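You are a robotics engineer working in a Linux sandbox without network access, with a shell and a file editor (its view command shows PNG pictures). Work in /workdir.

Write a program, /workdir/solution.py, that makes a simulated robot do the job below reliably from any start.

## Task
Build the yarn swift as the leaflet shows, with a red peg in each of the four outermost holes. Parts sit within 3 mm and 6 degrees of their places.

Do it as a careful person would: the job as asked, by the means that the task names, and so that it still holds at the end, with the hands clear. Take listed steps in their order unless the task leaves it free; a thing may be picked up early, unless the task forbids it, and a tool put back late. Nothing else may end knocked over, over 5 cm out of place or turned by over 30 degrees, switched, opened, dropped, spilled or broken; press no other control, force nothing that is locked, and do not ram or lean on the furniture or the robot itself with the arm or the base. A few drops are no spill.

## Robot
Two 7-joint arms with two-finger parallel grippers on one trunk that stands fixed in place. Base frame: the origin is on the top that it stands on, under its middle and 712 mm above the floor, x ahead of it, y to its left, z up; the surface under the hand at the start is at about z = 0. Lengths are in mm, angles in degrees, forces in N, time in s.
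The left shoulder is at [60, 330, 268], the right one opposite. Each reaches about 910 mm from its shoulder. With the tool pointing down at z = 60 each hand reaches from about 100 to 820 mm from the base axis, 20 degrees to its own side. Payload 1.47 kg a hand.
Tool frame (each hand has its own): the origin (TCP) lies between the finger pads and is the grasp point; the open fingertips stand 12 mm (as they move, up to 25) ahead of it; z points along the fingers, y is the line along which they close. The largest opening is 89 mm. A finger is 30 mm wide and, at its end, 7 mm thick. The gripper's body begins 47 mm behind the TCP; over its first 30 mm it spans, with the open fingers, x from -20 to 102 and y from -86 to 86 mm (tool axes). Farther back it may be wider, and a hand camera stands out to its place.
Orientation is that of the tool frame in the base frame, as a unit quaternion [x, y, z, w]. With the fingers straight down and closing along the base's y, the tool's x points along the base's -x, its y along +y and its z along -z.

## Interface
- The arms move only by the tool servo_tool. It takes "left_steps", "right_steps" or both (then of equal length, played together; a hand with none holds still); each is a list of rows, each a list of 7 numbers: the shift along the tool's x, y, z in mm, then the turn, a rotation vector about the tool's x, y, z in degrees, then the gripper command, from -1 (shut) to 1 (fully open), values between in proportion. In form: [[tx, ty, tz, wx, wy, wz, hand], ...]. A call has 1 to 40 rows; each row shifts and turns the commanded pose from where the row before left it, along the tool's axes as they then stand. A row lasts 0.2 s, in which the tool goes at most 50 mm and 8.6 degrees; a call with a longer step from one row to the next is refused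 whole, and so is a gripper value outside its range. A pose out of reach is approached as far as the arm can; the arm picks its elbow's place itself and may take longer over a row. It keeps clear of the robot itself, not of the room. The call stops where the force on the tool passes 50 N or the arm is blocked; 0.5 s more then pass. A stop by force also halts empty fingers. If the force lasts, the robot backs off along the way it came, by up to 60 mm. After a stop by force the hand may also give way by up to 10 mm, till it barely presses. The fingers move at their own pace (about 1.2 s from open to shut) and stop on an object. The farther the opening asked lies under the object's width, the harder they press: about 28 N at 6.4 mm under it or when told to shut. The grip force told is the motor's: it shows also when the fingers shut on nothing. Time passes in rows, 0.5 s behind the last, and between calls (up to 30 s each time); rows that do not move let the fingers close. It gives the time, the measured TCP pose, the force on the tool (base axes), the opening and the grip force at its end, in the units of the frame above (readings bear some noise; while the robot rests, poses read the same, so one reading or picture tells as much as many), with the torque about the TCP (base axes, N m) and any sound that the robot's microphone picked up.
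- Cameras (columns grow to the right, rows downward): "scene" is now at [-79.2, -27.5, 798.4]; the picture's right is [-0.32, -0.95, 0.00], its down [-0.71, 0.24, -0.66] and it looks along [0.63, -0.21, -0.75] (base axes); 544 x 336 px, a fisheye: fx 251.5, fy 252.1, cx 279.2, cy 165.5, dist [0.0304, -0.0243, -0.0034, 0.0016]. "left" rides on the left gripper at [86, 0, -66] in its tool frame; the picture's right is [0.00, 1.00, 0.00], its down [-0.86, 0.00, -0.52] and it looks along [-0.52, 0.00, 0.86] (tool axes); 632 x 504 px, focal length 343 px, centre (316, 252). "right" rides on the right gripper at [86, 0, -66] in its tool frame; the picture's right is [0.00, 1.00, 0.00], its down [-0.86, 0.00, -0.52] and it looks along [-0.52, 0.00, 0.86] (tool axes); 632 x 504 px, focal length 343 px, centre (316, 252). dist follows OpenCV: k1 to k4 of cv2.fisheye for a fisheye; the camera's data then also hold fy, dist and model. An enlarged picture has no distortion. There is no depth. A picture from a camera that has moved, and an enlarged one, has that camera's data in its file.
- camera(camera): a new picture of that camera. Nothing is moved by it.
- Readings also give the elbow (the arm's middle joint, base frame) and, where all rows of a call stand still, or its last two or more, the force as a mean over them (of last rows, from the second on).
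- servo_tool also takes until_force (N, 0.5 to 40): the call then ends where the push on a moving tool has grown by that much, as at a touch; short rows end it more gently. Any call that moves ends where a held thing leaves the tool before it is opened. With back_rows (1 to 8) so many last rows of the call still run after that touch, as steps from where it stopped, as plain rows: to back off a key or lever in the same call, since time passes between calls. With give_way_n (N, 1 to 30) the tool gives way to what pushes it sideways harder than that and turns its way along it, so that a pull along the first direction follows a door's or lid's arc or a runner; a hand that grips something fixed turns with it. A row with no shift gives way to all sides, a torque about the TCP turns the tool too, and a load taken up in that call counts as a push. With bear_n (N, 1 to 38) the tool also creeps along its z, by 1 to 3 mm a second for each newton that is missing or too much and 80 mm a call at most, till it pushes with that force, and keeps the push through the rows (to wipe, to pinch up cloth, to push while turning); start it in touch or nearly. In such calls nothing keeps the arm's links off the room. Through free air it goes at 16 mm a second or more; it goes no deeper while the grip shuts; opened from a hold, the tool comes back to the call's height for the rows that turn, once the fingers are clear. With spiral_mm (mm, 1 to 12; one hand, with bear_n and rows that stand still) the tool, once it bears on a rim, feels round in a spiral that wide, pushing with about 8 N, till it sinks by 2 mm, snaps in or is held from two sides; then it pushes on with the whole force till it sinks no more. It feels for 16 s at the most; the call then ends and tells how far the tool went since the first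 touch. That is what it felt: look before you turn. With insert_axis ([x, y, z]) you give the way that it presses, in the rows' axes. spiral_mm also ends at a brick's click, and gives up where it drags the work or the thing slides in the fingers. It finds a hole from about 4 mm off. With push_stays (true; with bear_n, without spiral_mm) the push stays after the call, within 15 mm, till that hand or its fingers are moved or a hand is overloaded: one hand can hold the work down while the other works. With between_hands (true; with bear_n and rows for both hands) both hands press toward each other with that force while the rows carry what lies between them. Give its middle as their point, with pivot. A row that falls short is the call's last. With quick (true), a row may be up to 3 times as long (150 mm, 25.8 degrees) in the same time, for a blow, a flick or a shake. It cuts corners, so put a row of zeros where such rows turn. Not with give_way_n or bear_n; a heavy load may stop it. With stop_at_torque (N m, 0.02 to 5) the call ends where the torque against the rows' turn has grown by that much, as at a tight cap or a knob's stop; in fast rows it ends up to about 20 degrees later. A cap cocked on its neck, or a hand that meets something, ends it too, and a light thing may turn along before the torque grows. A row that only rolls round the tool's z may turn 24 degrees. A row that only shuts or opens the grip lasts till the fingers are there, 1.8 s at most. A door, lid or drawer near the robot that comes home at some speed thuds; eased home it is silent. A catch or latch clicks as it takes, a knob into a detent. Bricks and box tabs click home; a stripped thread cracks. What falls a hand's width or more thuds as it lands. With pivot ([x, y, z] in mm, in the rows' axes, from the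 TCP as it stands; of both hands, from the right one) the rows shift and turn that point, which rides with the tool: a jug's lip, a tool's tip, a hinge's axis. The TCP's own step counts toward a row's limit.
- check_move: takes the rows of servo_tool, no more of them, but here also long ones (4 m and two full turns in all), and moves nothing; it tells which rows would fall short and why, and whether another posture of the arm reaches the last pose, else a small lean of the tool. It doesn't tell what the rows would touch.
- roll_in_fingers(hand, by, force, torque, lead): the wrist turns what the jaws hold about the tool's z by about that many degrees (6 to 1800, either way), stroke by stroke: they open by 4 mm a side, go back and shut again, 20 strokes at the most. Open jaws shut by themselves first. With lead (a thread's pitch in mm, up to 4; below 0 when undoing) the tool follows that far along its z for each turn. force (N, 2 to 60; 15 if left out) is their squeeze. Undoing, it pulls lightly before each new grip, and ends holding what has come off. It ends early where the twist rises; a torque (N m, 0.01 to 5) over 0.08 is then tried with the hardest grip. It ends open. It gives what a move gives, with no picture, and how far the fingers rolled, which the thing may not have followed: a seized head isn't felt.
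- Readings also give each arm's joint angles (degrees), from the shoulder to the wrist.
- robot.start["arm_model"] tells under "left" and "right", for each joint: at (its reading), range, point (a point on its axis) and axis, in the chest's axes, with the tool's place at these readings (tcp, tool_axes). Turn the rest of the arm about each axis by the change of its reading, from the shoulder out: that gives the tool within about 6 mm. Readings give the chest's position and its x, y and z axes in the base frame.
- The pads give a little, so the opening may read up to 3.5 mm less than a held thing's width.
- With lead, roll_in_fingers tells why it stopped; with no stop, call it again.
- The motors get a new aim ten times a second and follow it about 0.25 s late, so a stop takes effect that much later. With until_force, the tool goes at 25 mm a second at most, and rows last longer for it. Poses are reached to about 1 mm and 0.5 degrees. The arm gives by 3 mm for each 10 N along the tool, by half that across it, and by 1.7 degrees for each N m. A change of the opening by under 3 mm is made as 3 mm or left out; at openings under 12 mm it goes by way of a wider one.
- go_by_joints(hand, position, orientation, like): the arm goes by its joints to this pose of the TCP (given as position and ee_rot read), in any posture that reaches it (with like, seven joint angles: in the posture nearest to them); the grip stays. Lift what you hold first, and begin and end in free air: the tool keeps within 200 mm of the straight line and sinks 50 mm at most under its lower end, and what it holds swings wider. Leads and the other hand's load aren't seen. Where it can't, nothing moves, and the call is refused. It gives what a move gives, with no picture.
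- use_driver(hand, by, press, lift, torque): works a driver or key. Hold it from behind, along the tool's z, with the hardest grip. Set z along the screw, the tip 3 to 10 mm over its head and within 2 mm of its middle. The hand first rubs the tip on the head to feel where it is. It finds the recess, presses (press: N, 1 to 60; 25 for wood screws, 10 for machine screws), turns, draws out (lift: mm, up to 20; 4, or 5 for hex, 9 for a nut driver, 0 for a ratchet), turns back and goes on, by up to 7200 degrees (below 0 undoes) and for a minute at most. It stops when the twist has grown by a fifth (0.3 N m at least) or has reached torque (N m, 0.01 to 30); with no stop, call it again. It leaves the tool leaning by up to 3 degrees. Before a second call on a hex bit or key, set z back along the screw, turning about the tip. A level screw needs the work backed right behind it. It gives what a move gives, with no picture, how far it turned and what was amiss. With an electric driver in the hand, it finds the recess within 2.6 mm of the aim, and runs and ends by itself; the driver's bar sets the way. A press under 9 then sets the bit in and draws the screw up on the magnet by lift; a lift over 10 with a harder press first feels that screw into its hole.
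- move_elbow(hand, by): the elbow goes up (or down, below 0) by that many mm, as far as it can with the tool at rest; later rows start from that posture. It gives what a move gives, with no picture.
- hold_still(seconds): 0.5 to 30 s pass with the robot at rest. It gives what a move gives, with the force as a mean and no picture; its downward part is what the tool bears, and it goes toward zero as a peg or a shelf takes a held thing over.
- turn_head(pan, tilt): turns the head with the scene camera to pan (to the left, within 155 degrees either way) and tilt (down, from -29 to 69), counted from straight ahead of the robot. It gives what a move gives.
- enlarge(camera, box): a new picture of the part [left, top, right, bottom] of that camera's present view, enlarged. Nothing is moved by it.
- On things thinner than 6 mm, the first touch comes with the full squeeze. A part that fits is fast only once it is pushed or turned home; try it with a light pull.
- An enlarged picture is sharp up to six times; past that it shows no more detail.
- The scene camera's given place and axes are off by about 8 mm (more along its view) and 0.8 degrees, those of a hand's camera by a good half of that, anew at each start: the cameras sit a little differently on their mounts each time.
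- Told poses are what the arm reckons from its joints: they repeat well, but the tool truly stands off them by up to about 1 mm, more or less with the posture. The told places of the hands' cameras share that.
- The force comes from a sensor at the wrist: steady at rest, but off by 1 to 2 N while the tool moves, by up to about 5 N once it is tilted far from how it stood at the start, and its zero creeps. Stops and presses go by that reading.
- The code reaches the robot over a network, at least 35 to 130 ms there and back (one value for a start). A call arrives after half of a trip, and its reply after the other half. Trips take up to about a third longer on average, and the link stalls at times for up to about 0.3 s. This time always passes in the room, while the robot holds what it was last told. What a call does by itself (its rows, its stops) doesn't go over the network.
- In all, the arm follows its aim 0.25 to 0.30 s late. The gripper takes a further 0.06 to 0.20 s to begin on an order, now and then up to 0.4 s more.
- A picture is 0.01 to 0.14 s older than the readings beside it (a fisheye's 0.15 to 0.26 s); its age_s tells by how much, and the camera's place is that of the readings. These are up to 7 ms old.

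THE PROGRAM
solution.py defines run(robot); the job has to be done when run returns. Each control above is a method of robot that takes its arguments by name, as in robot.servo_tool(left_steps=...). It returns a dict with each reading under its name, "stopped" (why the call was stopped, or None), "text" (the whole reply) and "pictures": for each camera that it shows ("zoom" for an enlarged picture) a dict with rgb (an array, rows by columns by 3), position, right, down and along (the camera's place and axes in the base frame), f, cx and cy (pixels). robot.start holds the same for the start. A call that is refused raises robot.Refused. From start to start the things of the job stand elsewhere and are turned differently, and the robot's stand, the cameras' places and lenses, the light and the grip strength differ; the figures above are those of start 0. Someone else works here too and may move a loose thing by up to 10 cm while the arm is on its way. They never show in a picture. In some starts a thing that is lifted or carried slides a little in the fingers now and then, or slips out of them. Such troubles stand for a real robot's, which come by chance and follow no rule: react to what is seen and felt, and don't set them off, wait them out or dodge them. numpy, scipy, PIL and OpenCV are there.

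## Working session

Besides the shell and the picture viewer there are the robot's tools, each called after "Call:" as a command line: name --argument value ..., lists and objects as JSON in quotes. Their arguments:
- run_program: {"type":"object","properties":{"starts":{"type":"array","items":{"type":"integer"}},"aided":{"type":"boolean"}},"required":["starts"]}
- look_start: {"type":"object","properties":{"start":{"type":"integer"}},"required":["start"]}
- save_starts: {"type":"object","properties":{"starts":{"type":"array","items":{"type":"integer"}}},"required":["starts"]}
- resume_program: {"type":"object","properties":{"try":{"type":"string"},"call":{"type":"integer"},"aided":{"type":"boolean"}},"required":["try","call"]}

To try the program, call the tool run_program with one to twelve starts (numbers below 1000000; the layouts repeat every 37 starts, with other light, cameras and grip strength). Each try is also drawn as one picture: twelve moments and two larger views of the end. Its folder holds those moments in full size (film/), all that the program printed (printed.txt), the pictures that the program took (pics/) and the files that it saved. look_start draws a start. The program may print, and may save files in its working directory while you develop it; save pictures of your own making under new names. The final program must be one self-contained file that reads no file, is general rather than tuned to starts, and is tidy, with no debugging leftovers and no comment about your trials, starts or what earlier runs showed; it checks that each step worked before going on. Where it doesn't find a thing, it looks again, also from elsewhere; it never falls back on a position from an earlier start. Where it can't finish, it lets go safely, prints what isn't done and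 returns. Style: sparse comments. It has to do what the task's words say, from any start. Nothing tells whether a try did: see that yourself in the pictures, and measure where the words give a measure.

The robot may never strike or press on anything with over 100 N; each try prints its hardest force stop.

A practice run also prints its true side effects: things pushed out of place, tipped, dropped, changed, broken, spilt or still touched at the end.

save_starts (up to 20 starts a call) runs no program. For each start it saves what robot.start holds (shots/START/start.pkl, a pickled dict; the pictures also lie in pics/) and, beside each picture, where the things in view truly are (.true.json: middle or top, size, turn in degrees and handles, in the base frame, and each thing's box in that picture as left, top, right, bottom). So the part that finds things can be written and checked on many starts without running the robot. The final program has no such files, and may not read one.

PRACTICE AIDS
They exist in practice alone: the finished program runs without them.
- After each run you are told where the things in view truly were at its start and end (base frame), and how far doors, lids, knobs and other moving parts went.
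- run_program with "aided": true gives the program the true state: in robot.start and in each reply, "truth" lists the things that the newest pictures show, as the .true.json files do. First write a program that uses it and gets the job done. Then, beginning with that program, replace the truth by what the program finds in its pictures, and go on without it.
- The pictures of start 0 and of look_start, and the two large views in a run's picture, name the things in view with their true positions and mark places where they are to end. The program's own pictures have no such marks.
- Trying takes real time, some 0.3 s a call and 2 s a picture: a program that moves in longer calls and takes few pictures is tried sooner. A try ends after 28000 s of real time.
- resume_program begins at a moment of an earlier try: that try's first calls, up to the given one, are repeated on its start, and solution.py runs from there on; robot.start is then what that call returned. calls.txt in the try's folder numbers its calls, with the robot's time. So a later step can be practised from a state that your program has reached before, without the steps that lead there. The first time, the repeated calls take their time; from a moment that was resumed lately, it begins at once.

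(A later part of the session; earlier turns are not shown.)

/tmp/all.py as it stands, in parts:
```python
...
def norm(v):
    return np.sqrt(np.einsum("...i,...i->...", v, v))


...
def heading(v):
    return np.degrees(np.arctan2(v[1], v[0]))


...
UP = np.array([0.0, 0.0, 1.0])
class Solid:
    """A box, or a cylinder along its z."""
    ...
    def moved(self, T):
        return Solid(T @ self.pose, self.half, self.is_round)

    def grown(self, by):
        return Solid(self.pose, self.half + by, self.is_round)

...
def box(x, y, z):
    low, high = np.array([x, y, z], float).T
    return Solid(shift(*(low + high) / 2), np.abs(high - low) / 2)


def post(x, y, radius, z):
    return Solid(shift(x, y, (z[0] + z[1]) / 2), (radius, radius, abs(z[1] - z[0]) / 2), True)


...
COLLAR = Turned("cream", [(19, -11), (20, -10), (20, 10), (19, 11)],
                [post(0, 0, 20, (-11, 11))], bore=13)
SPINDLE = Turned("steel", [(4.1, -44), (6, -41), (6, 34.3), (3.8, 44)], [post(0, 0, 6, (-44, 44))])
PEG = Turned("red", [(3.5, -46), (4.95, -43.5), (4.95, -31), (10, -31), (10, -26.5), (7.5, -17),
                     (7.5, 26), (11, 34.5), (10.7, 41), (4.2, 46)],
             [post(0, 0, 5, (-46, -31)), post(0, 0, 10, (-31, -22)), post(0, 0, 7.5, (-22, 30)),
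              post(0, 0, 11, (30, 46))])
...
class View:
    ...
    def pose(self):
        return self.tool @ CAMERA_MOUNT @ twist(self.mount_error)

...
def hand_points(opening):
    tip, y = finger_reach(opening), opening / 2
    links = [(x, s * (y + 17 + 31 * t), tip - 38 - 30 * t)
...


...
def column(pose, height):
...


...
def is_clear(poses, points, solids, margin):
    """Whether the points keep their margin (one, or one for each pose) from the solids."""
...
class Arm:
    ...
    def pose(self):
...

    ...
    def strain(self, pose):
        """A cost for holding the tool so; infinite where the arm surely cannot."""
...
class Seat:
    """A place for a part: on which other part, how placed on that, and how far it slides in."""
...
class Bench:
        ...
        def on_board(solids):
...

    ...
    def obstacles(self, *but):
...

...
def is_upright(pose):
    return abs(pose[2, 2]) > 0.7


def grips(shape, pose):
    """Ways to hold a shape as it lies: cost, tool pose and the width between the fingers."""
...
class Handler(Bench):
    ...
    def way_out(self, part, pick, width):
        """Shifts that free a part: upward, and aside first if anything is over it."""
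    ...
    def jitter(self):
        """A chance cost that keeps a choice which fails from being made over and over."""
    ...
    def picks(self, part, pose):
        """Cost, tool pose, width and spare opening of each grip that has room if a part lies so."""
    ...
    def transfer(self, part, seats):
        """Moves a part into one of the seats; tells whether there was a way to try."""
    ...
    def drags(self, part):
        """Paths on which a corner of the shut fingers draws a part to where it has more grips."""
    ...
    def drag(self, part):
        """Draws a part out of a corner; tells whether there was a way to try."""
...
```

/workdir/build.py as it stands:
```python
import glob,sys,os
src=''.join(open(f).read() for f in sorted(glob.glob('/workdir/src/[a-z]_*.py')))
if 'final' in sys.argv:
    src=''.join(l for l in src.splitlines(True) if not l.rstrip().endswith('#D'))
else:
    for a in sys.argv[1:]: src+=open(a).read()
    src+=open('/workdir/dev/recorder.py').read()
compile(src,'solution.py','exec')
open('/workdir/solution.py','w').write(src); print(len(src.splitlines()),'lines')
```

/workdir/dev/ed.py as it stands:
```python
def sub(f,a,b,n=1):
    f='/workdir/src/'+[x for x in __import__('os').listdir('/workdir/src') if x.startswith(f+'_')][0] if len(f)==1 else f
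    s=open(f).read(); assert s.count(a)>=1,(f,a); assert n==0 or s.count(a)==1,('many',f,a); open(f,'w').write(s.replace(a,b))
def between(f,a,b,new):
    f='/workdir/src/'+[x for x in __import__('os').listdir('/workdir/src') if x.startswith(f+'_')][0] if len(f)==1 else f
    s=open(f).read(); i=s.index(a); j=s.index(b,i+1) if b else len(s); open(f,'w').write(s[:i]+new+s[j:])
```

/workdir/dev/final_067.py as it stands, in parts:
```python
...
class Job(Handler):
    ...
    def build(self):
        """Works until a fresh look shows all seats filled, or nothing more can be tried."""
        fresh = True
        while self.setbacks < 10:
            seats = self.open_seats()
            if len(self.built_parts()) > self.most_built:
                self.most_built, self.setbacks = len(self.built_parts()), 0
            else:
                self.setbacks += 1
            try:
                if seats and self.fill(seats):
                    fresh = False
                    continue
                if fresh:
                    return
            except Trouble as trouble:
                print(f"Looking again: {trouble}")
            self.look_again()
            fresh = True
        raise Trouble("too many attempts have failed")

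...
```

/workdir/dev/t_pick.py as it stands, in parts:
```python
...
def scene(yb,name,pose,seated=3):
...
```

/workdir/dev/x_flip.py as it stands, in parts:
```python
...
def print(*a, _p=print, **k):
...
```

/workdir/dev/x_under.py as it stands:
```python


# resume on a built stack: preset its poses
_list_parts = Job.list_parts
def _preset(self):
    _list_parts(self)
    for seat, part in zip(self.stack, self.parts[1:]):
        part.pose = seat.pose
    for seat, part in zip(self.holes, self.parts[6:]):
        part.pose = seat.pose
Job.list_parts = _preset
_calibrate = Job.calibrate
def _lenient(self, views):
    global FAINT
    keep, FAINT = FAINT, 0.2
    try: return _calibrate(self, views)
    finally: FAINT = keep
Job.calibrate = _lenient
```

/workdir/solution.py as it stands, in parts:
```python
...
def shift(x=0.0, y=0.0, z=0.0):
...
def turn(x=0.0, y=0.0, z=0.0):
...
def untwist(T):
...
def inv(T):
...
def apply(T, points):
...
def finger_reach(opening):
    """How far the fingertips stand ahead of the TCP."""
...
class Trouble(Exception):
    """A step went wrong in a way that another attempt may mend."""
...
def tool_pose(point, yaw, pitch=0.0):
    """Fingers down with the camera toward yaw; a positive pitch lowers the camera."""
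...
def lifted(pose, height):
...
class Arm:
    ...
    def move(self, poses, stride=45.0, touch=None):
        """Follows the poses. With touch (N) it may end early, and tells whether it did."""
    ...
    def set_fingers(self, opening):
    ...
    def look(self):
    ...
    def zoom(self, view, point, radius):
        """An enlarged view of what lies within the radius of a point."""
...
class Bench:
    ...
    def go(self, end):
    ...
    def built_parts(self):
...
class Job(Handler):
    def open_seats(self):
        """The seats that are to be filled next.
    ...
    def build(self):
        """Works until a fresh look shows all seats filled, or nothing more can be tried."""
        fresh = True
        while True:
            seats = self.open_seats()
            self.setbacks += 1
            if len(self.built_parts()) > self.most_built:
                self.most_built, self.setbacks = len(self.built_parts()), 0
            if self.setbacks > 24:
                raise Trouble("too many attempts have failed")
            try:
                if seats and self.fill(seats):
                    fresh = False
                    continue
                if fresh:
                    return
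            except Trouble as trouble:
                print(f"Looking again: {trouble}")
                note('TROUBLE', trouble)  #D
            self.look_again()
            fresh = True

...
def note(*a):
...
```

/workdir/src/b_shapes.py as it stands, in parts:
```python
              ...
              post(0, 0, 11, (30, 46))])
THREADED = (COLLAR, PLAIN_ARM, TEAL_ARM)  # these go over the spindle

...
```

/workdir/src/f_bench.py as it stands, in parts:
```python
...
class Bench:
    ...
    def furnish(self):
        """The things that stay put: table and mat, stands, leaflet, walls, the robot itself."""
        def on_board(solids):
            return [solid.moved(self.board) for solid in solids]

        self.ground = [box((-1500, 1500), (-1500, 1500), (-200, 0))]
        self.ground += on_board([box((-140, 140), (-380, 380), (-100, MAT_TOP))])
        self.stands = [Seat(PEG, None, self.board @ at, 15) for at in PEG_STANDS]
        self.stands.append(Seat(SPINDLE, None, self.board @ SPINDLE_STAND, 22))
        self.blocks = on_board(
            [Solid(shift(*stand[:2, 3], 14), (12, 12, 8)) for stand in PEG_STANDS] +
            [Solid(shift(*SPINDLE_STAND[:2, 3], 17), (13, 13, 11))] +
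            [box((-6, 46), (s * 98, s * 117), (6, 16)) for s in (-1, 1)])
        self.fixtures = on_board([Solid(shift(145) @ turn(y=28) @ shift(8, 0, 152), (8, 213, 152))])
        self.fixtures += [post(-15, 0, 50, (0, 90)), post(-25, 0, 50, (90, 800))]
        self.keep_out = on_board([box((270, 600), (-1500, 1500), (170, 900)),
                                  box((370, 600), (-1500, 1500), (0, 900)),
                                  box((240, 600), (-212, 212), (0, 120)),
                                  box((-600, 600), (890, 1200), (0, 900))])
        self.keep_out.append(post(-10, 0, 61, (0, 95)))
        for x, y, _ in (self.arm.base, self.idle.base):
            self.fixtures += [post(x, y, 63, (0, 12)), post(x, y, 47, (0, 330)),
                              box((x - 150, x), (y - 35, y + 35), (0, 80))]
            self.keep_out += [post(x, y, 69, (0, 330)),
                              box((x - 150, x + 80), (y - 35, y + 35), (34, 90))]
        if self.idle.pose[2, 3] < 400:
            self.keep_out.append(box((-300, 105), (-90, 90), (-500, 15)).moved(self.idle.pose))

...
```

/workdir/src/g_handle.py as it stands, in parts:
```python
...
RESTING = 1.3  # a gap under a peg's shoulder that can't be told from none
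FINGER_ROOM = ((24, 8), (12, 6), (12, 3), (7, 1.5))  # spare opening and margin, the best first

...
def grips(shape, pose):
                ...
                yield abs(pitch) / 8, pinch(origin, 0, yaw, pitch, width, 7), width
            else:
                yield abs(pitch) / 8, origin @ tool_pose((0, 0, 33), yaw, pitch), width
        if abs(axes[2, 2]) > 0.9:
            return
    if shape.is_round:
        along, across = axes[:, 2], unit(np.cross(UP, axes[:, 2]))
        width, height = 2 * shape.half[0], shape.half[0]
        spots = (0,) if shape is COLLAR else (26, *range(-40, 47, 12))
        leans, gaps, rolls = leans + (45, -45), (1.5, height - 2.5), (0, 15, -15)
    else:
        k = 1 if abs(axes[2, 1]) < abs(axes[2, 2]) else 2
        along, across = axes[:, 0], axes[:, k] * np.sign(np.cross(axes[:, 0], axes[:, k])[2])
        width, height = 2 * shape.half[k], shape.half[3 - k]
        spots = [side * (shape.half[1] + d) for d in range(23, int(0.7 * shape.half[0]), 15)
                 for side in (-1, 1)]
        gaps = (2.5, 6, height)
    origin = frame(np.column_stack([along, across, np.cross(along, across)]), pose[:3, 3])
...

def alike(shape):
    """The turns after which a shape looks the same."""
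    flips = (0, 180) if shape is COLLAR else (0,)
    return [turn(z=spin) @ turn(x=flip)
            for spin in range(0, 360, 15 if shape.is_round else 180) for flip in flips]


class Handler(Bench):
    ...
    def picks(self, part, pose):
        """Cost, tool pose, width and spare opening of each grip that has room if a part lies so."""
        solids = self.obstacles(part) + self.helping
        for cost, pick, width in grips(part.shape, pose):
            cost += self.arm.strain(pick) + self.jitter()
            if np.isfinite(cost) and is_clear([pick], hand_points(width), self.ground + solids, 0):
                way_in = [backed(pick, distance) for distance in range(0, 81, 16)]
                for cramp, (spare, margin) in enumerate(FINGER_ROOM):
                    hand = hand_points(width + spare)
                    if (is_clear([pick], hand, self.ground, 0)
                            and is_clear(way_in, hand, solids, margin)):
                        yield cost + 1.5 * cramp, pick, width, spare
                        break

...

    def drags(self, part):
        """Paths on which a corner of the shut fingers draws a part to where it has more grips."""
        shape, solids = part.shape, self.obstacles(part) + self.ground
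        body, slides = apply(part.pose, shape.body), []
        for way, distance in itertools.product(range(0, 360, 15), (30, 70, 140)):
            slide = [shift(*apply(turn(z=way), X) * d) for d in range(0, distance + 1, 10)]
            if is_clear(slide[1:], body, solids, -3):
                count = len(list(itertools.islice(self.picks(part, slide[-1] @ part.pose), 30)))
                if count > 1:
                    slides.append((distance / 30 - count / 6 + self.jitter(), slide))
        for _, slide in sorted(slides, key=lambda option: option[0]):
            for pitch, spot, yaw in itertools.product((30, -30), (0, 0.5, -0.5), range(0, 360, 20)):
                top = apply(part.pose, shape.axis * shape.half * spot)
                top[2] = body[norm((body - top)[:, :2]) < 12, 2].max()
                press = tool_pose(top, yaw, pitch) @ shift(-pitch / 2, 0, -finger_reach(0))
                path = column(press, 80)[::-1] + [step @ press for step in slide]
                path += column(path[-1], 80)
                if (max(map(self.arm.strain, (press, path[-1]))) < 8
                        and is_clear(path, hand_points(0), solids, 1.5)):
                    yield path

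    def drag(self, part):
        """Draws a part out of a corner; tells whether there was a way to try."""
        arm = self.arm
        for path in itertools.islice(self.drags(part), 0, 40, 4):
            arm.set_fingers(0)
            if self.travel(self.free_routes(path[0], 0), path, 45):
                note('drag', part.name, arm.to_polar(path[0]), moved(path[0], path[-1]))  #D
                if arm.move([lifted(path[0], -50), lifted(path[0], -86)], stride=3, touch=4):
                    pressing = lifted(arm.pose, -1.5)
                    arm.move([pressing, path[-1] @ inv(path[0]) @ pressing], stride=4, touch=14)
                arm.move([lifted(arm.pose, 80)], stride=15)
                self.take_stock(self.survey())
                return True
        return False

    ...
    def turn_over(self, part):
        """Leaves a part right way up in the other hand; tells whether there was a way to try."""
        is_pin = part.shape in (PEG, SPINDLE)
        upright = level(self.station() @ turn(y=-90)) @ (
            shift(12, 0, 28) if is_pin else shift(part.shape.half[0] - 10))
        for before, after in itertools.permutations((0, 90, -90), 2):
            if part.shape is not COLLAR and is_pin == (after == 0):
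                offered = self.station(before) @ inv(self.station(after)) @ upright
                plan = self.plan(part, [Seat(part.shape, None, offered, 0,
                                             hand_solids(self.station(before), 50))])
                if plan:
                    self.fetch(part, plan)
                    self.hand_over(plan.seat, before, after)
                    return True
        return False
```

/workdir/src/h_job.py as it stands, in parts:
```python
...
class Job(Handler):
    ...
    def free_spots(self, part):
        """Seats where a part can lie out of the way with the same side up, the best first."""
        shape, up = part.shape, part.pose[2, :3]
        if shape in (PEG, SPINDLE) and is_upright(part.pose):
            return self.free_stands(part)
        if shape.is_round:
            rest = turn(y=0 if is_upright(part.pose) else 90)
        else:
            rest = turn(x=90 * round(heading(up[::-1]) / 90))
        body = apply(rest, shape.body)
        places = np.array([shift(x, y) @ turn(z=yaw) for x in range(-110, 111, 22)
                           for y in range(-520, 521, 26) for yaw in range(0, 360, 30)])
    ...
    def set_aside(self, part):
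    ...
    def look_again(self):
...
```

```bash
cd /workdir && python - <<'E'
exec(open('dev/ed.py').read())
sub('h','''        while self.setbacks < 10:
            seats = self.open_seats()
            if len(self.built_parts()) > self.most_built:
                self.most_built, self.setbacks = len(self.built_parts()), 0
            else:
                self.setbacks += 1
            try:
''','''        while True:
            seats = self.open_seats()
            self.setbacks += 1
            if len(self.built_parts()) > self.most_built:
                self.most_built, self.setbacks = len(self.built_parts()), 0
            if self.setbacks > 24:
                raise Trouble("too many attempts have failed")
            try:
''')
sub('h','''            fresh = True
        raise Trouble("too many attempts have failed")
''','''            fresh = True
''')
E
cat > dev/x_leaf.py <<'E'


def _probe(self):
    arm = self.arm
    note('board', untwist(self.board))
    for spot, yaw, pitch in (((120, 330, 90), 90, 40), ((120, 150, 110), 150, 30)):
        if self.go(tool_pose(apply(self.board, spot), yaw, pitch)):
            v = arm.look(); arm.zoom(v, apply(self.board, (150, 210 if spot[1] > 300 else 100, 8)), 45)
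    arm.set_fingers(0)
    for y, z in ((120, 12), (120, 25), (120, 45), (60, 12)):
        def at(x): return shift(*apply(self.board, (x, y, z))) @ turn(y=-20) @ tool_pose((0, 0, 0), 90) @ shift(z=-finger_reach(0))
        if self.go(lifted(at(125), 60)):
            arm.move([at(125)], 5, 3)
            t = arm.move([at(150 + 0.532 * z)], 0.6, 1.2)
            c = [apply(inv(self.board) @ arm.pose, (0, s * 6.5, finger_reach(0))) for s in (-1, 1)]
            note('touch', y, z, t, c, arm.readings['right_contact_force'])
            arm.move([at(125), lifted(at(125), 60)], 8)
Job.build = _probe
E
python build.py dev/x_under.py dev/x_leaf.py
```

```text
2101 lines
```

Call:
resume_program --try "067_start143" --call 600 --aided true

```text
start 143: the program ran to its end; ended at 1034 s after 62 calls; force stops 0; side effects: none; picture: runs/068_start143/film.png
truly, at the start (base frame, mm): swift cross foot middle [397.0, 3.0, 18.0], turned -123.0 degrees; swift spindle middle [255.0, -50.0, 50.0], turned -90.0 degrees; swift collar middle [346.0, -403.0, 17.0], turned 3.0 degrees; plain swift arm middle [150.0, -155.0, 15.0], turned -90.0 degrees; teal swift arm middle [153.0, -607.0, 15.0], turned 71.0 degrees; swift peg middle [255.0, -580.0, 53.0], turned -90.0 degrees; swift peg middle [255.0, -665.0, 53.0], turned -90.0 degrees; swift peg middle [345.0, -580.0, 53.0], turned -90.0 degrees; swift peg middle [345.0, -665.0, 53.0], turned -90.0 degrees; jute pouch middle [635.0, -93.0, 310.0], turned -90.0 degrees; sealed crayon case middle [625.0, 136.0, 422.0], turned -90.0 degrees; twine roll middle [623.0, -333.0, 322.0], turned -90.0 degrees; twine roll middle [623.0, -333.0, 246.0], turned -90.0 degrees; yarn swift leaflet middle [510.0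, -350.0, 133.0], turned -90.0 degrees; big clear tub middle [623.0, -397.0, 296.0], turned -90.0 degrees; twine roll middle [623.0, -397.0, 322.0], turned -90.0 degrees
truly, at the end (base frame, mm): swift cross foot middle [285.0, -350.0, 18.0], turned -180.0 degrees; swift spindle middle [285.0, -350.0, 54.0], turned -147.0 degrees; swift collar middle [285.0, -350.0, 41.0], turned 16.0 degrees; plain swift arm middle [287.0, 66.0, 9.0], turned -180.0 degrees; teal swift arm middle [287.0, -766.0, 9.0], turned 180.0 degrees; swift peg middle [404.0, -463.0, 16.0], turned -2.0 degrees; swift peg middle [255.0, -666.0, 53.0], turned -90.0 degrees; swift peg middle [345.0, -580.0, 53.0], turned -61.0 degrees; swift peg middle [255.0, -581.0, 53.0], turned -93.0 degrees; yarn swift leaflet middle [511.0, -350.0, 133.0], turned -90.0 degrees; swift bottom foot middle [285.0, -350.0, 18.0], turned -90.0 degrees; swift project board middle [265.0, -350.0, 14.0], turned -90.0 degrees; paper towel roll middle [590.0, 433.0, 302.0], turned 90.0 degrees; twine roll middle [623.0, -333.0, 246.0], turned -90.0 degrees; twine roll middle [623.0, -397.0, 246.0], turned -90.0 degrees; big clear tub middle [623.0, -397.0, 296.0], turned -90.0 degrees
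truly, parts that move: left socket flap turns from 0 (shut) to 95 (open) degrees: -0 at the start, -0 to -0 on the way, -0 at the end
Not done: plain arm, teal arm, peg, peg, peg, peg.
```

```bash
cd /workdir && grep -E "board|touch|servo|no way|find" runs/068_start143/log.txt | cut -c1-230 | tail -22; ls runs/068_start143/pics | grep png | tail -5; P=runs/068_start143/pics; python mont.py /tmp/m.png 2 0 0.8 $(ls $P/*.png | tail -4)
```

```text
[28 913] board 0.72 [ 0.  -0.1  0.   0.   0.   0. ]
[28 913] find teal arm 8 0.90 T [287.0, -766.0, 9.0] 180.0/0 e[ 0.  -1.  -0.4]
[28 913] find peg 8 0.83 T [404.0, -463.0, 16.0] -2.0/89 e[0.  0.1 0.2]
[28 913] board [ 264.9 -350.6    0.     0.     0.     0. ]
[43 964]    .servo_tool stopped in row 3 (right hand): the force on the tool changed by as much as was asked; the commanded pose now lies on the row's line, as far along as the tool got   [406.7, -230.9, 35.1] [-0.9, -0.6, -0.1] 0
[43 964] touch 120 12 True [array([144. , 119.7,  10.1]), array([156.2, 119.7,  14.5])] [-0.9, -0.6, -0.1]
[49 985]    .servo_tool stopped in row 16 (right hand): the force on the tool changed by as much as was asked; the commanded pose now lies on the row's line, as far along as the tool got   [414.2, -230.5, 47.6] [-1.2, -0.5, 0.0] 0
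[49 985] touch 120 25 True [array([151.5, 120. ,  22.6]), array([163.7, 120. ,  27. ])] [-1.2, -0.5, 0.0]
[55 1011]    .servo_tool stopped in row 37 (right hand): the force on the tool changed by as much as was asked; the commanded pose now lies on the row's line, as far along as the tool got   [426.0, -231.4, 67.7] [-1.1, -0.5, -0.2]
[55 1011] touch 120 45 True [array([163.3, 119.1,  42.7]), array([175.5, 119.2,  47.1])] [-1.1, -0.5, -0.2]
[61 1030]    .servo_tool stopped in row 4 (right hand): the force on the tool changed by as much as was asked; the commanded pose now lies on the row's line, as far along as the tool got   [406.9, -290.6, 34.5] [-1.4, -0.5, 0.1] 0
[61 1030] touch 60 12 True [array([144.3,  60. ,   9.5]), array([156.5,  59.9,  14. ])] [-1.4, -0.5, 0.1]
675_right.png
680_right.png
681_zoom.png
684_right.png
685_zoom.png
```

View /tmp/m.png

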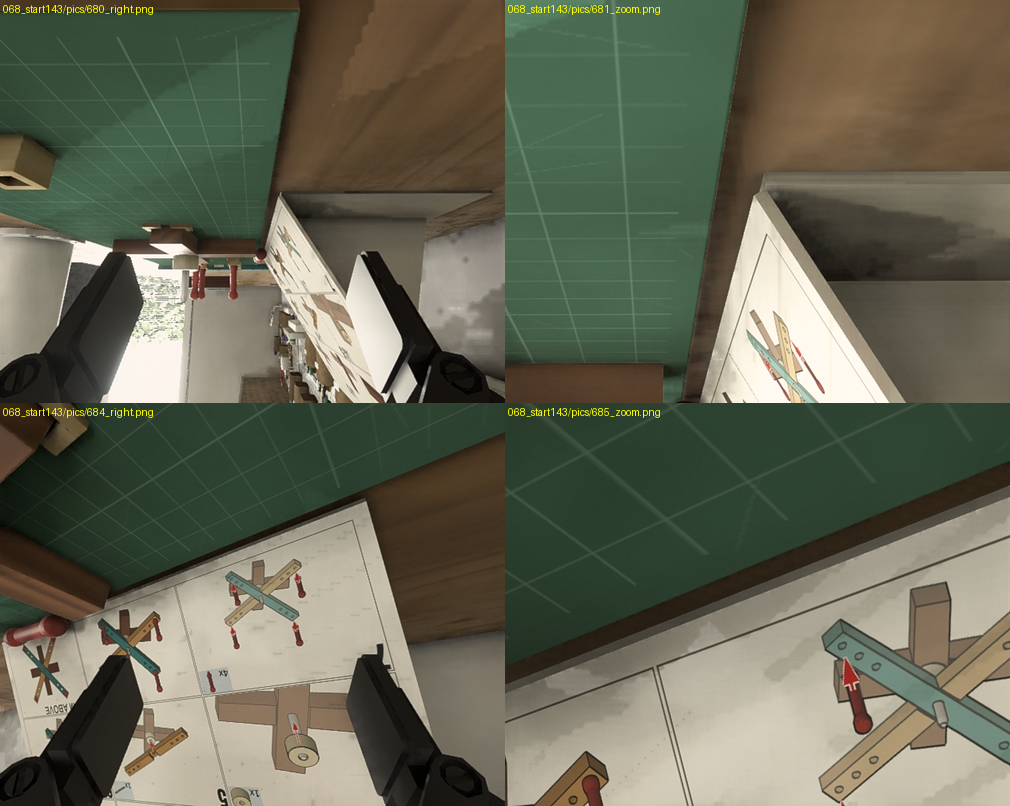

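```bash
cd /workdir; python - <<'E'
exec(open('dev/ed.py').read())
sub('f','''        self.fixtures = on_board([Solid(shift(145) @ turn(y=28) @ shift(8, 0, 152), (8, 213, 152))])
''','''        # Only a fingertip can come near the leaflet's lower edge, and it may brush that.
        leaflet = [box((-4, 12), (-213, 213), (40, 304)), box((3, 12), (-213, 213), (0, 40))]
        self.fixtures = on_board([solid.moved(shift(149) @ turn(y=28)) for solid in leaflet])
''')
sub('g','''(26, *range(-40, 47, 12))
        leans, gaps, rolls = leans + (45, -45), (1.5, height - 2.5), (0, 15, -15)''','''(26, -47, *range(-40, 47, 12))
        leans, gaps, rolls = leans + (45, -45), (1.5, height - 2.5), (0, 15, -15, 23, -23)''')
sub('g','''((24, 8), (12, 6), (12, 3), (7, 1.5))  # spare opening and margin, the best first''','''((24, 8), (12, 6), (12, 3), (7, 1.5), (4, 1))  # spare opening, margin; best first''')
sub('g','''        for way, distance in itertools.product(range(0, 360, 15), (30, 70, 140)):''','''        # Drawn sideways, a pin would only roll out from under the fingers.
        ways = heading(part.pose[:3, :3] @ shape.axis) + np.arange(
            0, 360, 180 if shape in (PEG, SPINDLE) else 15)
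        for way, distance in itertools.product(ways, (30, 70, 140)):''')
E
cat > /tmp/t.py <<'E'
exec(open('/workdir/dev/t_pick.py').read())
for yb in (-350,-150,250):
  for x,z in ((396,16.5),(400,16.5),(404,16.5),(407,16.2),(410,15.2)):
    j,p=scene(yb,'spindle',shift(x,-462,z)@turn(x=90))
    j.spindle.pose=j.stack[1].pose; p=j.parts[6]; p.pose=shift(x,yb-112,z)@turn(x=89.2)
    P=sorted(j.picks(p,p.pose),key=lambda a:a[0])
    s=''
    if P:
        c,pick,w,sp=P[0]; hp=apply(pick,hand_points(w+sp)); s='cost %.1f w %.1f spare %d z-axis %s real margin %.1f low %.1f out %s'%(c,w,sp,pick[:3,2],(0.883*(413.7+.532*hp[:,2]-hp[:,0]))[hp[:,2]<260].min(),hp[:,2].min(),bool(j.way_out(p,pick,w)))
    print(yb,x,len(P),s)
E
python /tmp/t.py
```

```text
-350 396 124 cost 10.0 w 20.0 spare 12 z-axis [ 0.26 -0.01 -0.97] real margin 4.6 low 8.1 out True
-350 400 123 cost 11.5 w 20.0 spare 12 z-axis [ 0.26 -0.01 -0.97] real margin 1.0 low 8.1 out True
-350 404 122 cost 13.0 w 20.0 spare 7 z-axis [ 0.26 -0.01 -0.97] real margin -0.8 low 8.5 out True
-350 407 55 cost 15.0 w 15.0 spare 7 z-axis [ 0.26 -0.01 -0.97] real margin -1.7 low 9.2 out True
-350 410 6 cost 17.5 w 9.9 spare 7 z-axis [ 0.39 -0.01 -0.92] real margin -1.5 low 6.1 out True
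-150 396 124 cost 10.0 w 22.0 spare 12 z-axis [ 0.26 -0.01 -0.97] real margin 4.3 low 8.7 out True
-150 400 123 cost 11.6 w 20.0 spare 12 z-axis [ 0.26 -0.01 -0.97] real margin 1.0 low 8.1 out True
-150 404 122 cost 13.1 w 20.0 spare 7 z-axis [ 0.26 -0.01 -0.97] real margin -0.8 low 8.5 out True
-150 407 55 cost 15.0 w 22.0 spare 7 z-axis [ 0.39 -0.01 -0.92] real margin -1.4 low 6.1 out True
-150 410 6 cost 17.4 w 9.9 spare 7 z-axis [ 0.39 -0.01 -0.92] real margin -1.5 low 6.1 out True
250 396 124 cost 9.9 w 20.0 spare 12 z-axis [ 0.26 -0.01 -0.97] real margin 4.6 low 8.1 out True
250 400 123 cost 11.4 w 20.0 spare 12 z-axis [ 0.26 -0.01 -0.97] real margin 1.0 low 8.1 out True
250 404 122 cost 12.9 w 20.0 spare 7 z-axis [ 0.26 -0.01 -0.97] real margin -0.8 low 8.5 out True
250 407 55 cost 14.9 w 15.0 spare 7 z-axis [ 0.26 -0.01 -0.97] real margin -1.7 low 9.2 out True
250 410 6 cost 17.3 w 9.9 spare 7 z-axis [ 0.39 -0.01 -0.92] real margin -1.5 low 6.1 out True
```

```bash
cd /workdir && python - <<'E'
exec(open('dev/ed.py').read())
sub('f','box((3, 12), (-213, 213), (0, 40))','box((3, 19), (-213, 213), (0, 40))')
E
cat > dev/x_groove.py <<'E'


def _groove(self):
    arm = self.arm
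    for n, (y, yaw) in enumerate(((110, 0), (-100, 180), (130, 172), (-150, 8), (0, 0))):
        lying = [p for p in self.parts[6:] if p.pose is not None and not is_upright(p.pose)]
        if not lying: note('GROOVE none lying'); return
        peg = lying[0]
        note('GROOVE', n, untwist(inv(self.board) @ peg.pose)[:3], peg.pose[:3, 2])
        try:
            seat = Seat(PEG, None, self.board @ shift(105, y or 120, 16.5) @ turn(z=yaw) @ turn(x=90))
            ok = self.transfer(peg, [seat]) or self.set_aside(peg) and self.transfer(peg, [seat])
            note('GROOVE result', ok)
            if not ok: self.drag(peg); continue
            if not y: return
            arm.set_fingers(0)
            def at(x): return shift(*apply(self.board, (x, y, 10))) @ tool_pose((0, 0, 0), 90) @ shift(z=-finger_reach(0))
            self.go(lifted(at(80), 60)); arm.move([at(80), at(128.5)], 2, 6); arm.move([at(120), lifted(at(110), 80)], 8)
        except Trouble as t:
            note('GROOVE trouble', t)
        self.look_again()
Job.build = _groove
E
python build.py dev/x_under.py dev/x_groove.py
```

```text
2110 lines
```

Call:
resume_program --try "067_start143" --call 600 --aided true

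```text
start 143: the program ran to its end; ended at 1009 s after 86 calls; force stops 0; side effects: none; picture: runs/069_start143/film.png
truly, at the start (base frame, mm): swift cross foot middle [397.0, 3.0, 18.0], turned -123.0 degrees; swift spindle middle [255.0, -50.0, 50.0], turned -90.0 degrees; swift collar middle [346.0, -403.0, 17.0], turned 3.0 degrees; plain swift arm middle [150.0, -155.0, 15.0], turned -90.0 degrees; teal swift arm middle [153.0, -607.0, 15.0], turned 71.0 degrees; swift peg middle [255.0, -580.0, 53.0], turned -90.0 degrees; swift peg middle [255.0, -665.0, 53.0], turned -90.0 degrees; swift peg middle [345.0, -580.0, 53.0], turned -90.0 degrees; swift peg middle [345.0, -665.0, 53.0], turned -90.0 degrees; jute pouch middle [635.0, -93.0, 310.0], turned -90.0 degrees; sealed crayon case middle [625.0, 136.0, 422.0], turned -90.0 degrees; twine roll middle [623.0, -333.0, 322.0], turned -90.0 degrees; twine roll middle [623.0, -333.0, 246.0], turned -90.0 degrees; yarn swift leaflet middle [510.0, -350.0, 133.0], turned -90.0 degrees; big clear tub middle [623.0, -397.0, 296.0], turned -90.0 degrees; twine roll middle [623.0, -397.0, 322.0], turned -90.0 degrees
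truly, at the end (base frame, mm): swift cross foot middle [285.0, -350.0, 18.0], turned -180.0 degrees; swift spindle middle [285.0, -350.0, 54.0], turned -147.0 degrees; swift collar middle [285.0, -350.0, 41.0], turned 16.0 degrees; plain swift arm middle [287.0, 66.0, 9.0], turned -180.0 degrees; teal swift arm middle [287.0, -766.0, 9.0], turned 180.0 degrees; swift peg middle [412.0, -241.0, 13.0], turned 5.0 degrees; swift peg middle [255.0, -666.0, 53.0], turned -90.0 degrees; swift peg middle [345.0, -580.0, 53.0], turned -61.0 degrees; swift peg middle [255.0, -581.0, 53.0], turned -93.0 degrees; coloured pencil middle [610.0, -701.0, 308.0], turned -133.0 degrees; coloured pencil middle [610.0, -721.0, 308.0], turned -146.0 degrees; coloured pencil middle [617.0, -671.0, 307.0], turned 117.0 degrees; coloured pencil middle [616.0, -728.0, 307.0], turned -155.0 degrees; paper towel roll middle [590.0, 433.0, 302.0], turned 90.0 degrees; coloured pencil middle [623.0, -714.0, 305.0], turned 143.0 degrees; jute pouch middle [635.0, -692.0, 310.0], turned -90.0 degrees
truly, parts that move: left socket flap turns from 0 (shut) to 95 (open) degrees: -0 at the start, -0 to -0 on the way, -0 at the end
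Not done: plain arm, teal arm, peg, peg, peg, peg.
```

```bash
cd /workdir && grep -E "GROOVE|plan |servo|no way|shut|CRASH|drag" runs/069_start143/log.txt | sed 's/the commanded pose.*got//; s/the force on the tool changed by as much as was asked/touch/' | cut -c1-200
```

```text
[28 913] GROOVE 0 [ 139.3 -112.3   16.7] [0.1 1.  0. ]
[29 913] plan peg 13.0 0.0 7 [ 0. 15. 30.] [-25.5 373.3  37.7 -67.5   7.  -13.3] [ 20.9 329.7  38.9  69.1  -1.7  -4.5] z 113
[39 944] shut 20.0 20.0 [-0.5 -0.3 -0.  -0.2  0.2  0. ]
[64 970] GROOVE result True
[86 1008] GROOVE 1 [147.4 109.6  13.6] [-0. -1.  0.]
[86 1008] no plan peg 0 0 0.0
[86 1008] no plan peg 0 0 0.0
[86 1008] GROOVE result False
[86 1008] GROOVE 2 [147.4 109.6  13.6] [-0. -1.  0.]
[86 1008] no plan peg 0 0 0.0
[86 1008] no plan peg 0 0 0.0
[86 1008] GROOVE result False
[86 1008] GROOVE 3 [147.4 109.6  13.6] [-0. -1.  0.]
[86 1008] no plan peg 0 0 0.0
[86 1008] no plan peg 0 0 0.0
[86 1008] GROOVE result False
[86 1008] GROOVE 4 [147.4 109.6  13.6] [-0. -1.  0.]
[86 1008] no plan peg 0 0 0.0
[86 1008] no plan peg 0 0 0.0
[86 1008] GROOVE result False
```

```bash
cd /workdir && python - <<'E'
exec(open('dev/ed.py').read())
between('f','        # Only a fingertip can come','        self.fixtures += [post(-15','''        leaflet = [box((3, 43), (-213, 213), (-20, 40)), box((-4, 12), (-213, 213), (40, 304))]
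        self.fixtures = on_board([solid.moved(shift(149) @ turn(y=28)) for solid in leaflet])
        self.leaflet_edge = self.fixtures[0]
''')
sub('g','''        solids = self.obstacles(part) + self.helping
        for cost, pick, width in grips''','''        # A fingertip may brush the leaflet's lower edge, which a part against it may have shifted.
        edge = self.leaflet_edge
        slack = min(0, edge.distance(apply(pose, part.shape.body)).min() - 4.5)
        solids = [s.grown(slack) if s is edge else s for s in self.obstacles(part) + self.helping]
        for cost, pick, width in grips''')
E
sed -i 's/(396,16.5),(400,16.5),(404,16.5),(407,16.2),(410,15.2)/(404,16.5),(410,15.2),(412.4,13.6),(414,12),(415,10.5)/; s/for yb in (-350,-150,250)/for yb in (-350,)/' /tmp/t.py; python /tmp/t.py; python build.py dev/x_under.py dev/x_groove.py
```

```text
-350 404 122 cost 13.0 w 20.0 spare 7 z-axis [ 0.26 -0.01 -0.97] real margin -0.8 low 8.5 out True
-350 410 16 cost 16.5 w 15.0 spare 4 z-axis [ 0.26 -0.01 -0.97] real margin -3.7 low 8.5 out True
-350 412.4 2 cost 17.0 w 9.9 spare 4 z-axis [ 0.26 -0.01 -0.97] real margin -5.2 low 6.7 out True
-350 414 0 
-350 415 0 
2113 lines
```

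Call:
resume_program --try "067_start143" --call 600 --aided true

```text
start 143: the program ran to its end; ended at 1014 s after 88 calls; force stops 0; side effects: none; picture: runs/070_start143/film.png
truly, at the start (base frame, mm): swift cross foot middle [397.0, 3.0, 18.0], turned -123.0 degrees; swift spindle middle [255.0, -50.0, 50.0], turned -90.0 degrees; swift collar middle [346.0, -403.0, 17.0], turned 3.0 degrees; plain swift arm middle [150.0, -155.0, 15.0], turned -90.0 degrees; teal swift arm middle [153.0, -607.0, 15.0], turned 71.0 degrees; swift peg middle [255.0, -580.0, 53.0], turned -90.0 degrees; swift peg middle [255.0, -665.0, 53.0], turned -90.0 degrees; swift peg middle [345.0, -580.0, 53.0], turned -90.0 degrees; swift peg middle [345.0, -665.0, 53.0], turned -90.0 degrees; jute pouch middle [635.0, -93.0, 310.0], turned -90.0 degrees; sealed crayon case middle [625.0, 136.0, 422.0], turned -90.0 degrees; twine roll middle [623.0, -333.0, 322.0], turned -90.0 degrees; twine roll middle [623.0, -333.0, 246.0], turned -90.0 degrees; yarn swift leaflet middle [510.0, -350.0, 133.0], turned -90.0 degrees; big clear tub middle [623.0, -397.0, 296.0], turned -90.0 degrees; twine roll middle [623.0, -397.0, 322.0], turned -90.0 degrees
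truly, at the end (base frame, mm): swift cross foot middle [285.0, -350.0, 18.0], turned -180.0 degrees; swift spindle middle [285.0, -350.0, 54.0], turned -147.0 degrees; swift collar middle [285.0, -350.0, 41.0], turned 16.0 degrees; plain swift arm middle [287.0, 66.0, 9.0], turned -180.0 degrees; teal swift arm middle [287.0, -766.0, 9.0], turned 180.0 degrees; swift peg middle [413.0, -240.0, 13.0], turned 4.0 degrees; swift peg middle [255.0, -666.0, 53.0], turned -90.0 degrees; swift peg middle [345.0, -580.0, 53.0], turned -61.0 degrees; swift peg middle [255.0, -581.0, 53.0], turned -93.0 degrees; coloured pencil middle [610.0, -701.0, 308.0], turned -133.0 degrees; coloured pencil middle [610.0, -721.0, 308.0], turned -146.0 degrees; coloured pencil middle [617.0, -671.0, 307.0], turned 117.0 degrees; coloured pencil middle [616.0, -728.0, 307.0], turned -155.0 degrees; paper towel roll middle [590.0, 433.0, 302.0], turned 90.0 degrees; coloured pencil middle [623.0, -714.0, 305.0], turned 143.0 degrees; jute pouch middle [635.0, -692.0, 310.0], turned -90.0 degrees
truly, parts that move: left socket flap turns from 0 (shut) to 95 (open) degrees: -0 at the start, -0 to -0 on the way, -0 at the end; middle desk unit top drawer slides from 0 (shut) to 313 (open) mm: 0 at the start, 0 to 0 on the way, 0 at the end; middle desk unit second drawer slides from 0 (shut) to 313 (open) mm: 0 at the start, 0 to 0 on the way, 0 at the end
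Not done: plain arm, teal arm, peg, peg, peg, peg.
```

```bash
cd /workdir && grep -E "GROOVE|plan |servo|no way|shut|CRASH|drag" runs/070_start143/log.txt | sed 's/the commanded pose.*got//; s/the force on the tool changed by as much as was asked/touch/' | cut -c1-200
```

```text
[36 930] GROOVE 0 [ 139.4 -112.3   16.8] [0.1 1.  0. ]
[37 930] plan peg 13.0 0.0 7 [ 0. 15. 30.] [-25.5 373.3  37.9 -67.5   6.8 -13.4] [ 20.8 331.8  39.   69.2   0.4   0.9] z 113
[47 953] shut 20.0 20.0 [-0.6  0.3 -0.2  0.  -0.1 -0.2]
[59 971]    .servo_tool stopped in row 6 (right hand): touch;    [370.7, -213.0, 38.3] [-0.7, 0.0, 0.7] 20.0
[66 975] GROOVE result True
[88 1014] GROOVE 1 [147.7 110.6  12.8] [-0. -1.  0.]
[88 1014] no plan peg 0 0 0.0
[88 1014] no plan peg 0 0 0.0
[88 1014] GROOVE result False
[88 1014] GROOVE 2 [147.7 110.6  12.8] [-0. -1.  0.]
[88 1014] no plan peg 0 0 0.0
[88 1014] no plan peg 0 0 0.0
[88 1014] GROOVE result False
[88 1014] GROOVE 3 [147.7 110.6  12.8] [-0. -1.  0.]
[88 1014] no plan peg 0 0 0.0
[88 1014] no plan peg 0 0 0.0
[88 1014] GROOVE result False
[88 1014] GROOVE 4 [147.7 110.6  12.8] [-0. -1.  0.]
[88 1014] no plan peg 0 0 0.0
[88 1014] no plan peg 0 0 0.0
[88 1014] GROOVE result False
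```

```bash
cd /workdir; python - <<'E'
exec(open('dev/ed.py').read())
between('f','        leaflet = [box','        self.fixtures += [post(-15','''        leaflet = [box((1, 17), (-213, 213), (0, 40)), box((-4, 12), (-213, 213), (40, 304))]
        self.fixtures = on_board([solid.moved(shift(149) @ turn(y=28)) for solid in leaflet])
''')
between('g','        # A fingertip may brush','        for cost, pick, width in grips','''        solids = self.obstacles(part) + self.helping
''')
sub('g','''def alike(shape):''','''def strokes(shape, pose):
    """Ways to move a shape under the shut fingers: its shift, theirs, and where they may press.

    A corner of the fingertips draws it along; a pin is moved sideways by rolling it under them.
    """
    def press(spot, yaw, pitch, corner):
        top = apply(pose, shape.axis * shape.half * spot)
        top[2] = body[norm((body - top)[:, :2]) < 12, 2].max()
        return tool_pose(top, yaw, pitch) @ shift(-corner, 0, -finger_reach(0))

    body, along = apply(pose, shape.body), heading(pose[:3, :3] @ shape.axis)
    corners = [press(spot, yaw, pitch, pitch / 2)
               for pitch in (30, -30) for spot in (0, 0.5, -0.5) for yaw in range(0, 360, 20)]
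    for aside in range(0, 360, 90 if shape in PINS else 15):
        way = apply(turn(z=along + aside), X)
        if shape in PINS and aside % 180:
            for run in (22, 12, 7):
                rolled = run * shape.half[0] / np.interp(0, *shape.profile.T[::-1])
                yield way * rolled, way * (rolled + run), [
                    press(0, heading(side * way), 0, side * (run - 13)) for side in (1, -1)]
        else:
            yield from ((way * distance, way * distance, corners) for distance in (30, 70, 140))


def alike(shape):''')
between('g','    def drags(self, part):','    def drag(self, part):','''    def drags(self, part):
        """Paths on which the shut fingers bring a part to where it has more grips."""
        solids, options = self.obstacles(part) + self.ground, []
        for motion, stroke, presses in strokes(part.shape, part.pose):
            places = [shift(*motion * t + 3 * UP) @ part.pose for t in np.linspace(0.2, 1, 9)]
            if is_clear(places, part.shape.body, solids, -3):
                count = len(list(itertools.islice(self.picks(part, places[-1]), 30)))
                if count > 1:
                    options.append((norm(motion) / 30 - count / 6 + self.jitter(), stroke, presses))
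        for _, stroke, presses in sorted(options, key=lambda option: option[0]):
            paths = (column(press, 80)[::-1]
                     + [shift(*stroke * t) @ press for t in np.linspace(0, 1, 12)]
                     + column(shift(*stroke) @ press, 80) for press in presses)
            yield from itertools.islice(
                (path for path in paths if max(map(self.arm.strain, path[::6])) < 8
                 and is_clear(path, hand_points(0), solids, 1)), 0, 12, 4)

''')
sub('g','itertools.islice(self.drags(part), 0, 40, 4)','itertools.islice(self.drags(part), 10)')
sub('b','''THREADED = (COLLAR''','''PINS = (SPINDLE, PEG)
THREADED = (COLLAR''')
sub('g','is_pin = part.shape in (PEG, SPINDLE)','is_pin = part.shape in PINS')
sub('h','if shape in (PEG, SPINDLE) and','if shape in PINS and')
E
cat > /tmp/t.py <<'E'
exec(open('/workdir/dev/t_pick.py').read())
yb=-350
C=[shift(x,yb-112,z)@turn(x=89.2) for x,z in ((400,16.5),(404,16.5),(410,15.2),(412.7,12.8),(415,10.5))]
C+=[shift(285+31,yb+70,16.5)@turn(x=90),shift(285-70,yb+31,16.5)@turn(y=90),shift(285+70,yb-31,16.5)@turn(y=90),shift(285-31,yb+70,16.5)@turn(x=-90)]
for P0 in C:
    j,p=scene(yb,'spindle',P0)
    j.spindle.pose=j.stack[1].pose; j.parts[3].pose=j.stack[2].pose; p=j.parts[6]; p.pose=P0
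    t=time.time(); P=list(j.picks(p,p.pose)); D=list(itertools.islice(j.drags(p),3))
    print(P0[:3,3],len(P),[(d[-1]-d[0])[:2,3].round() for d in D],'%.0fs'%(time.time()-t))
E
python /tmp/t.py
```

```text
[ 400.  -462.    16.5] 123 [array([  0., -30.]), array([  0., -30.]), array([  0., -30.])] 6s
[ 404.  -462.    16.5] 95 [array([  0., -30.]), array([  0., -30.]), array([  0., -30.])] 7s
[ 410.  -462.    15.2] 0 [array([  0., -30.]), array([  0., -30.]), array([ 0., 30.])] 7s
[ 412.7 -462.    12.8] 0 [] 5s
[ 415.  -462.    10.5] 0 [] 2s
[ 316.  -280.    16.5] 0 [array([17.,  0.]), array([ 0., 30.]), array([ 0., 30.])] 2s
[ 215.  -319.    16.5] 0 [] 1s
[ 355.  -381.    16.5] 0 [array([  0., -17.])] 1s
[ 254.  -280.    16.5] 0 [array([ 0., 30.]), array([ 0., 30.]), array([ 0., 30.])] 2s
```

```bash
cd /workdir && cat > /tmp/t2.py <<'E'
exec(open('/workdir/dev/t_pick.py').read())
yb=-350
C=[shift(x,yb-112,z)@turn(x=89.2) for x,z in ((410,15.2),(412.7,12.8))]+[shift(285-70,yb+31,16.5)@turn(y=90)]
for P0 in C:
    j,p=scene(yb,'spindle',P0)
    j.spindle.pose=j.stack[1].pose; j.parts[3].pose=j.stack[2].pose; p=j.parts[6]; p.pose=P0
    solids=j.obstacles(p)+j.ground
    for m,st,pr in strokes(PEG,P0):
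        if len(pr)>2: continue
        places=[shift(*m*t+3*UP)@P0 for t in np.linspace(.2,1,9)]
        if not is_clear(places,PEG.body,solids,-3): print(m,'blocked'); continue
        n=len(list(itertools.islice(j.picks(p,places[-1]),30)))
        out=[]
        for q in pr:
            d=np.array([s.distance(apply(q,hand_points(0))) for s in solids]); k=np.unravel_index(d.argmin(),d.shape)
            out.append('strain %.1f room %.1f %s %s'%(j.arm.strain(q),d.min(),hand_points(0)[k[1]],solids[k[0]].pose[:3,3].round()))
        print(m,n,out)
E
python /tmp/t2.py
```

```text
[32.27  0.    0.  ] blocked
[17.6  0.   0. ] blocked
[10.27  0.    0.  ] blocked
[-32.27   0.     0.  ] 30 ['strain inf room -6.0 [-15.    -6.5   24.26] [ 431. -350.   13.]', 'strain 0.0 room -17.0 [103. -15. -48.] [ 685. -350.   60.]']
[-17.6   0.    0. ] 30 ['strain inf room 2.9 [-15.    -6.5   24.26] [ 431. -350.   13.]', 'strain 0.0 room -7.0 [103. -15. -60.] [ 685. -350.   60.]']
[-10.27   0.     0.  ] 30 ['strain inf room 7.3 [-15.    -6.5   24.26] [ 431. -350.   13.]', 'strain 0.0 room -5.9 [ 69. -15. -60.] [ 498. -350.  150.]']
[32.27  0.    0.  ] blocked
[17.6  0.   0. ] blocked
[10.27  0.    0.  ] blocked
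[-32.27   0.     0.  ] 30 ['strain inf room -6.5 [-15.    -6.5   24.26] [ 431. -350.   13.]', 'strain 0.0 room -19.7 [103. -15. -48.] [ 685. -350.   60.]']
[-17.6   0.    0. ] 30 ['strain inf room -0.7 [-15.    -6.5   24.26] [ 431. -350.   13.]', 'strain 0.0 room -9.7 [103. -15. -60.] [ 685. -350.   60.]']
[-10.27   0.     0.  ] 30 ['strain inf room 3.8 [-15.    -6.5   24.26] [ 431. -350.   13.]', 'strain 0.0 room -7.9 [ 80.33 -15.   -84.  ] [ 498. -350.  150.]']
[ 0.   32.27  0.  ] 30 ['strain inf room -6.0 [-15.    -6.5   24.26] [ 220. -350.   18.]', 'strain inf room -6.0 [15.   -6.5  24.26] [ 220. -350.   18.]']
[ 0.  17.6  0. ] 30 ['strain inf room -3.0 [-15.    -6.5   24.26] [ 220. -350.   18.]', 'strain inf room -3.0 [15.   -6.5  24.26] [ 220. -350.   18.]']
[ 0.   10.27  0.  ] 26 ['strain inf room 2.0 [-15.    -6.5   24.26] [ 220. -350.   18.]', 'strain inf room 2.0 [15.   -6.5  24.26] [ 220. -350.   18.]']
[ -0.   -32.27   0.  ] blocked
[ -0.  -17.6   0. ] blocked
[ -0.   -10.27   0.  ] blocked
```

```bash
cd /workdir && python - <<'E'
exec(open('dev/ed.py').read())
sub('g','''                    press(0, heading(side * way), 0, side * (run - 13)) for side in (1, -1)]''','''                    shift(*way * (13 - run)) @ press(0.1, heading(way) + yaw, 0, 0)
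                    for yaw in (0, 180, 45, -45, 135, -135)]''')
sub('g','for run in (22, 12, 7):','for run in (22, 15, 10, 7):')
E
python /tmp/t.py; python build.py dev/x_under.py dev/x_groove.py
```

```text
[ 400.  -462.    16.5] 123 [array([-17.,   0.]), array([-25.,   0.]), array([-37.,   0.])] 7s
[ 404.  -462.    16.5] 95 [array([-17.,   0.]), array([-25.,   0.]), array([-37.,   0.])] 7s
[ 410.  -462.    15.2] 0 [array([-17.,   0.]), array([  0., -30.]), array([  0., -30.])] 7s
[ 412.7 -462.    12.8] 0 [] 5s
[ 415.  -462.    10.5] 0 [] 2s
[ 316.  -280.    16.5] 0 [array([17.,  0.]), array([ 0., 30.]), array([ 0., 30.])] 2s
[ 215.  -319.    16.5] 0 [] 2s
[ 355.  -381.    16.5] 0 [array([  0., -17.]), array([  0., -17.])] 2s
[ 254.  -280.    16.5] 0 [array([ 0., 30.]), array([ 0., 30.]), array([ 0., 30.])] 2s
2128 lines
```

Call:
resume_program --try "067_start143" --call 600 --aided true

```text
start 143: the program ran to its end; ended at 1093 s after 142 calls; force stops 0; side effects: none; picture: runs/071_start143/film.png
truly, at the start (base frame, mm): swift cross foot middle [397.0, 3.0, 18.0], turned -123.0 degrees; swift spindle middle [255.0, -50.0, 50.0], turned -90.0 degrees; swift collar middle [346.0, -403.0, 17.0], turned 3.0 degrees; plain swift arm middle [150.0, -155.0, 15.0], turned -90.0 degrees; teal swift arm middle [153.0, -607.0, 15.0], turned 71.0 degrees; swift peg middle [255.0, -580.0, 53.0], turned -90.0 degrees; swift peg middle [255.0, -665.0, 53.0], turned -90.0 degrees; swift peg middle [345.0, -580.0, 53.0], turned -90.0 degrees; swift peg middle [345.0, -665.0, 53.0], turned -90.0 degrees; jute pouch middle [635.0, -93.0, 310.0], turned -90.0 degrees; sealed crayon case middle [625.0, 136.0, 422.0], turned -90.0 degrees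; twine roll middle [623.0, -333.0, 322.0], turned -90.0 degrees; twine roll middle [623.0, -333.0, 246.0], turned -90.0 degrees; yarn swift leaflet middle [510.0, -350.0, 133.0], turned -90.0 degrees; big clear tub middle [623.0, -397.0, 296.0], turned -90.0 degrees; twine roll middle [623.0, -397.0, 322.0], turned -90.0 degrees
truly, at the end (base frame, mm): swift cross foot middle [285.0, -350.0, 18.0], turned -180.0 degrees; swift spindle middle [285.0, -350.0, 54.0], turned -147.0 degrees; swift collar middle [285.0, -350.0, 41.0], turned 16.0 degrees; plain swift arm middle [287.0, 66.0, 9.0], turned -180.0 degrees; teal swift arm middle [287.0, -766.0, 9.0], turned 180.0 degrees; swift peg middle [413.0, -227.0, 13.0], turned -177.0 degrees; swift peg middle [255.0, -666.0, 53.0], turned -90.0 degrees; swift peg middle [345.0, -580.0, 53.0], turned -61.0 degrees; swift peg middle [255.0, -581.0, 53.0], turned -93.0 degrees; coloured pencil middle [610.0, -701.0, 308.0], turned -133.0 degrees; coloured pencil middle [610.0, -721.0, 308.0], turned -146.0 degrees; coloured pencil middle [617.0, -671.0, 307.0], turned 117.0 degrees; coloured pencil middle [616.0, -728.0, 307.0], turned -155.0 degrees; paper towel roll middle [590.0, 433.0, 302.0], turned 90.0 degrees; coloured pencil middle [623.0, -714.0, 305.0], turned 143.0 degrees; jute pouch middle [635.0, -692.0, 310.0], turned -90.0 degrees
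truly, parts that move: left socket flap turns from 0 (shut) to 95 (open) degrees: -0 at the start, -0 to -0 on the way, -0 at the end
Not done: plain arm, teal arm, peg, peg, peg, peg.
```

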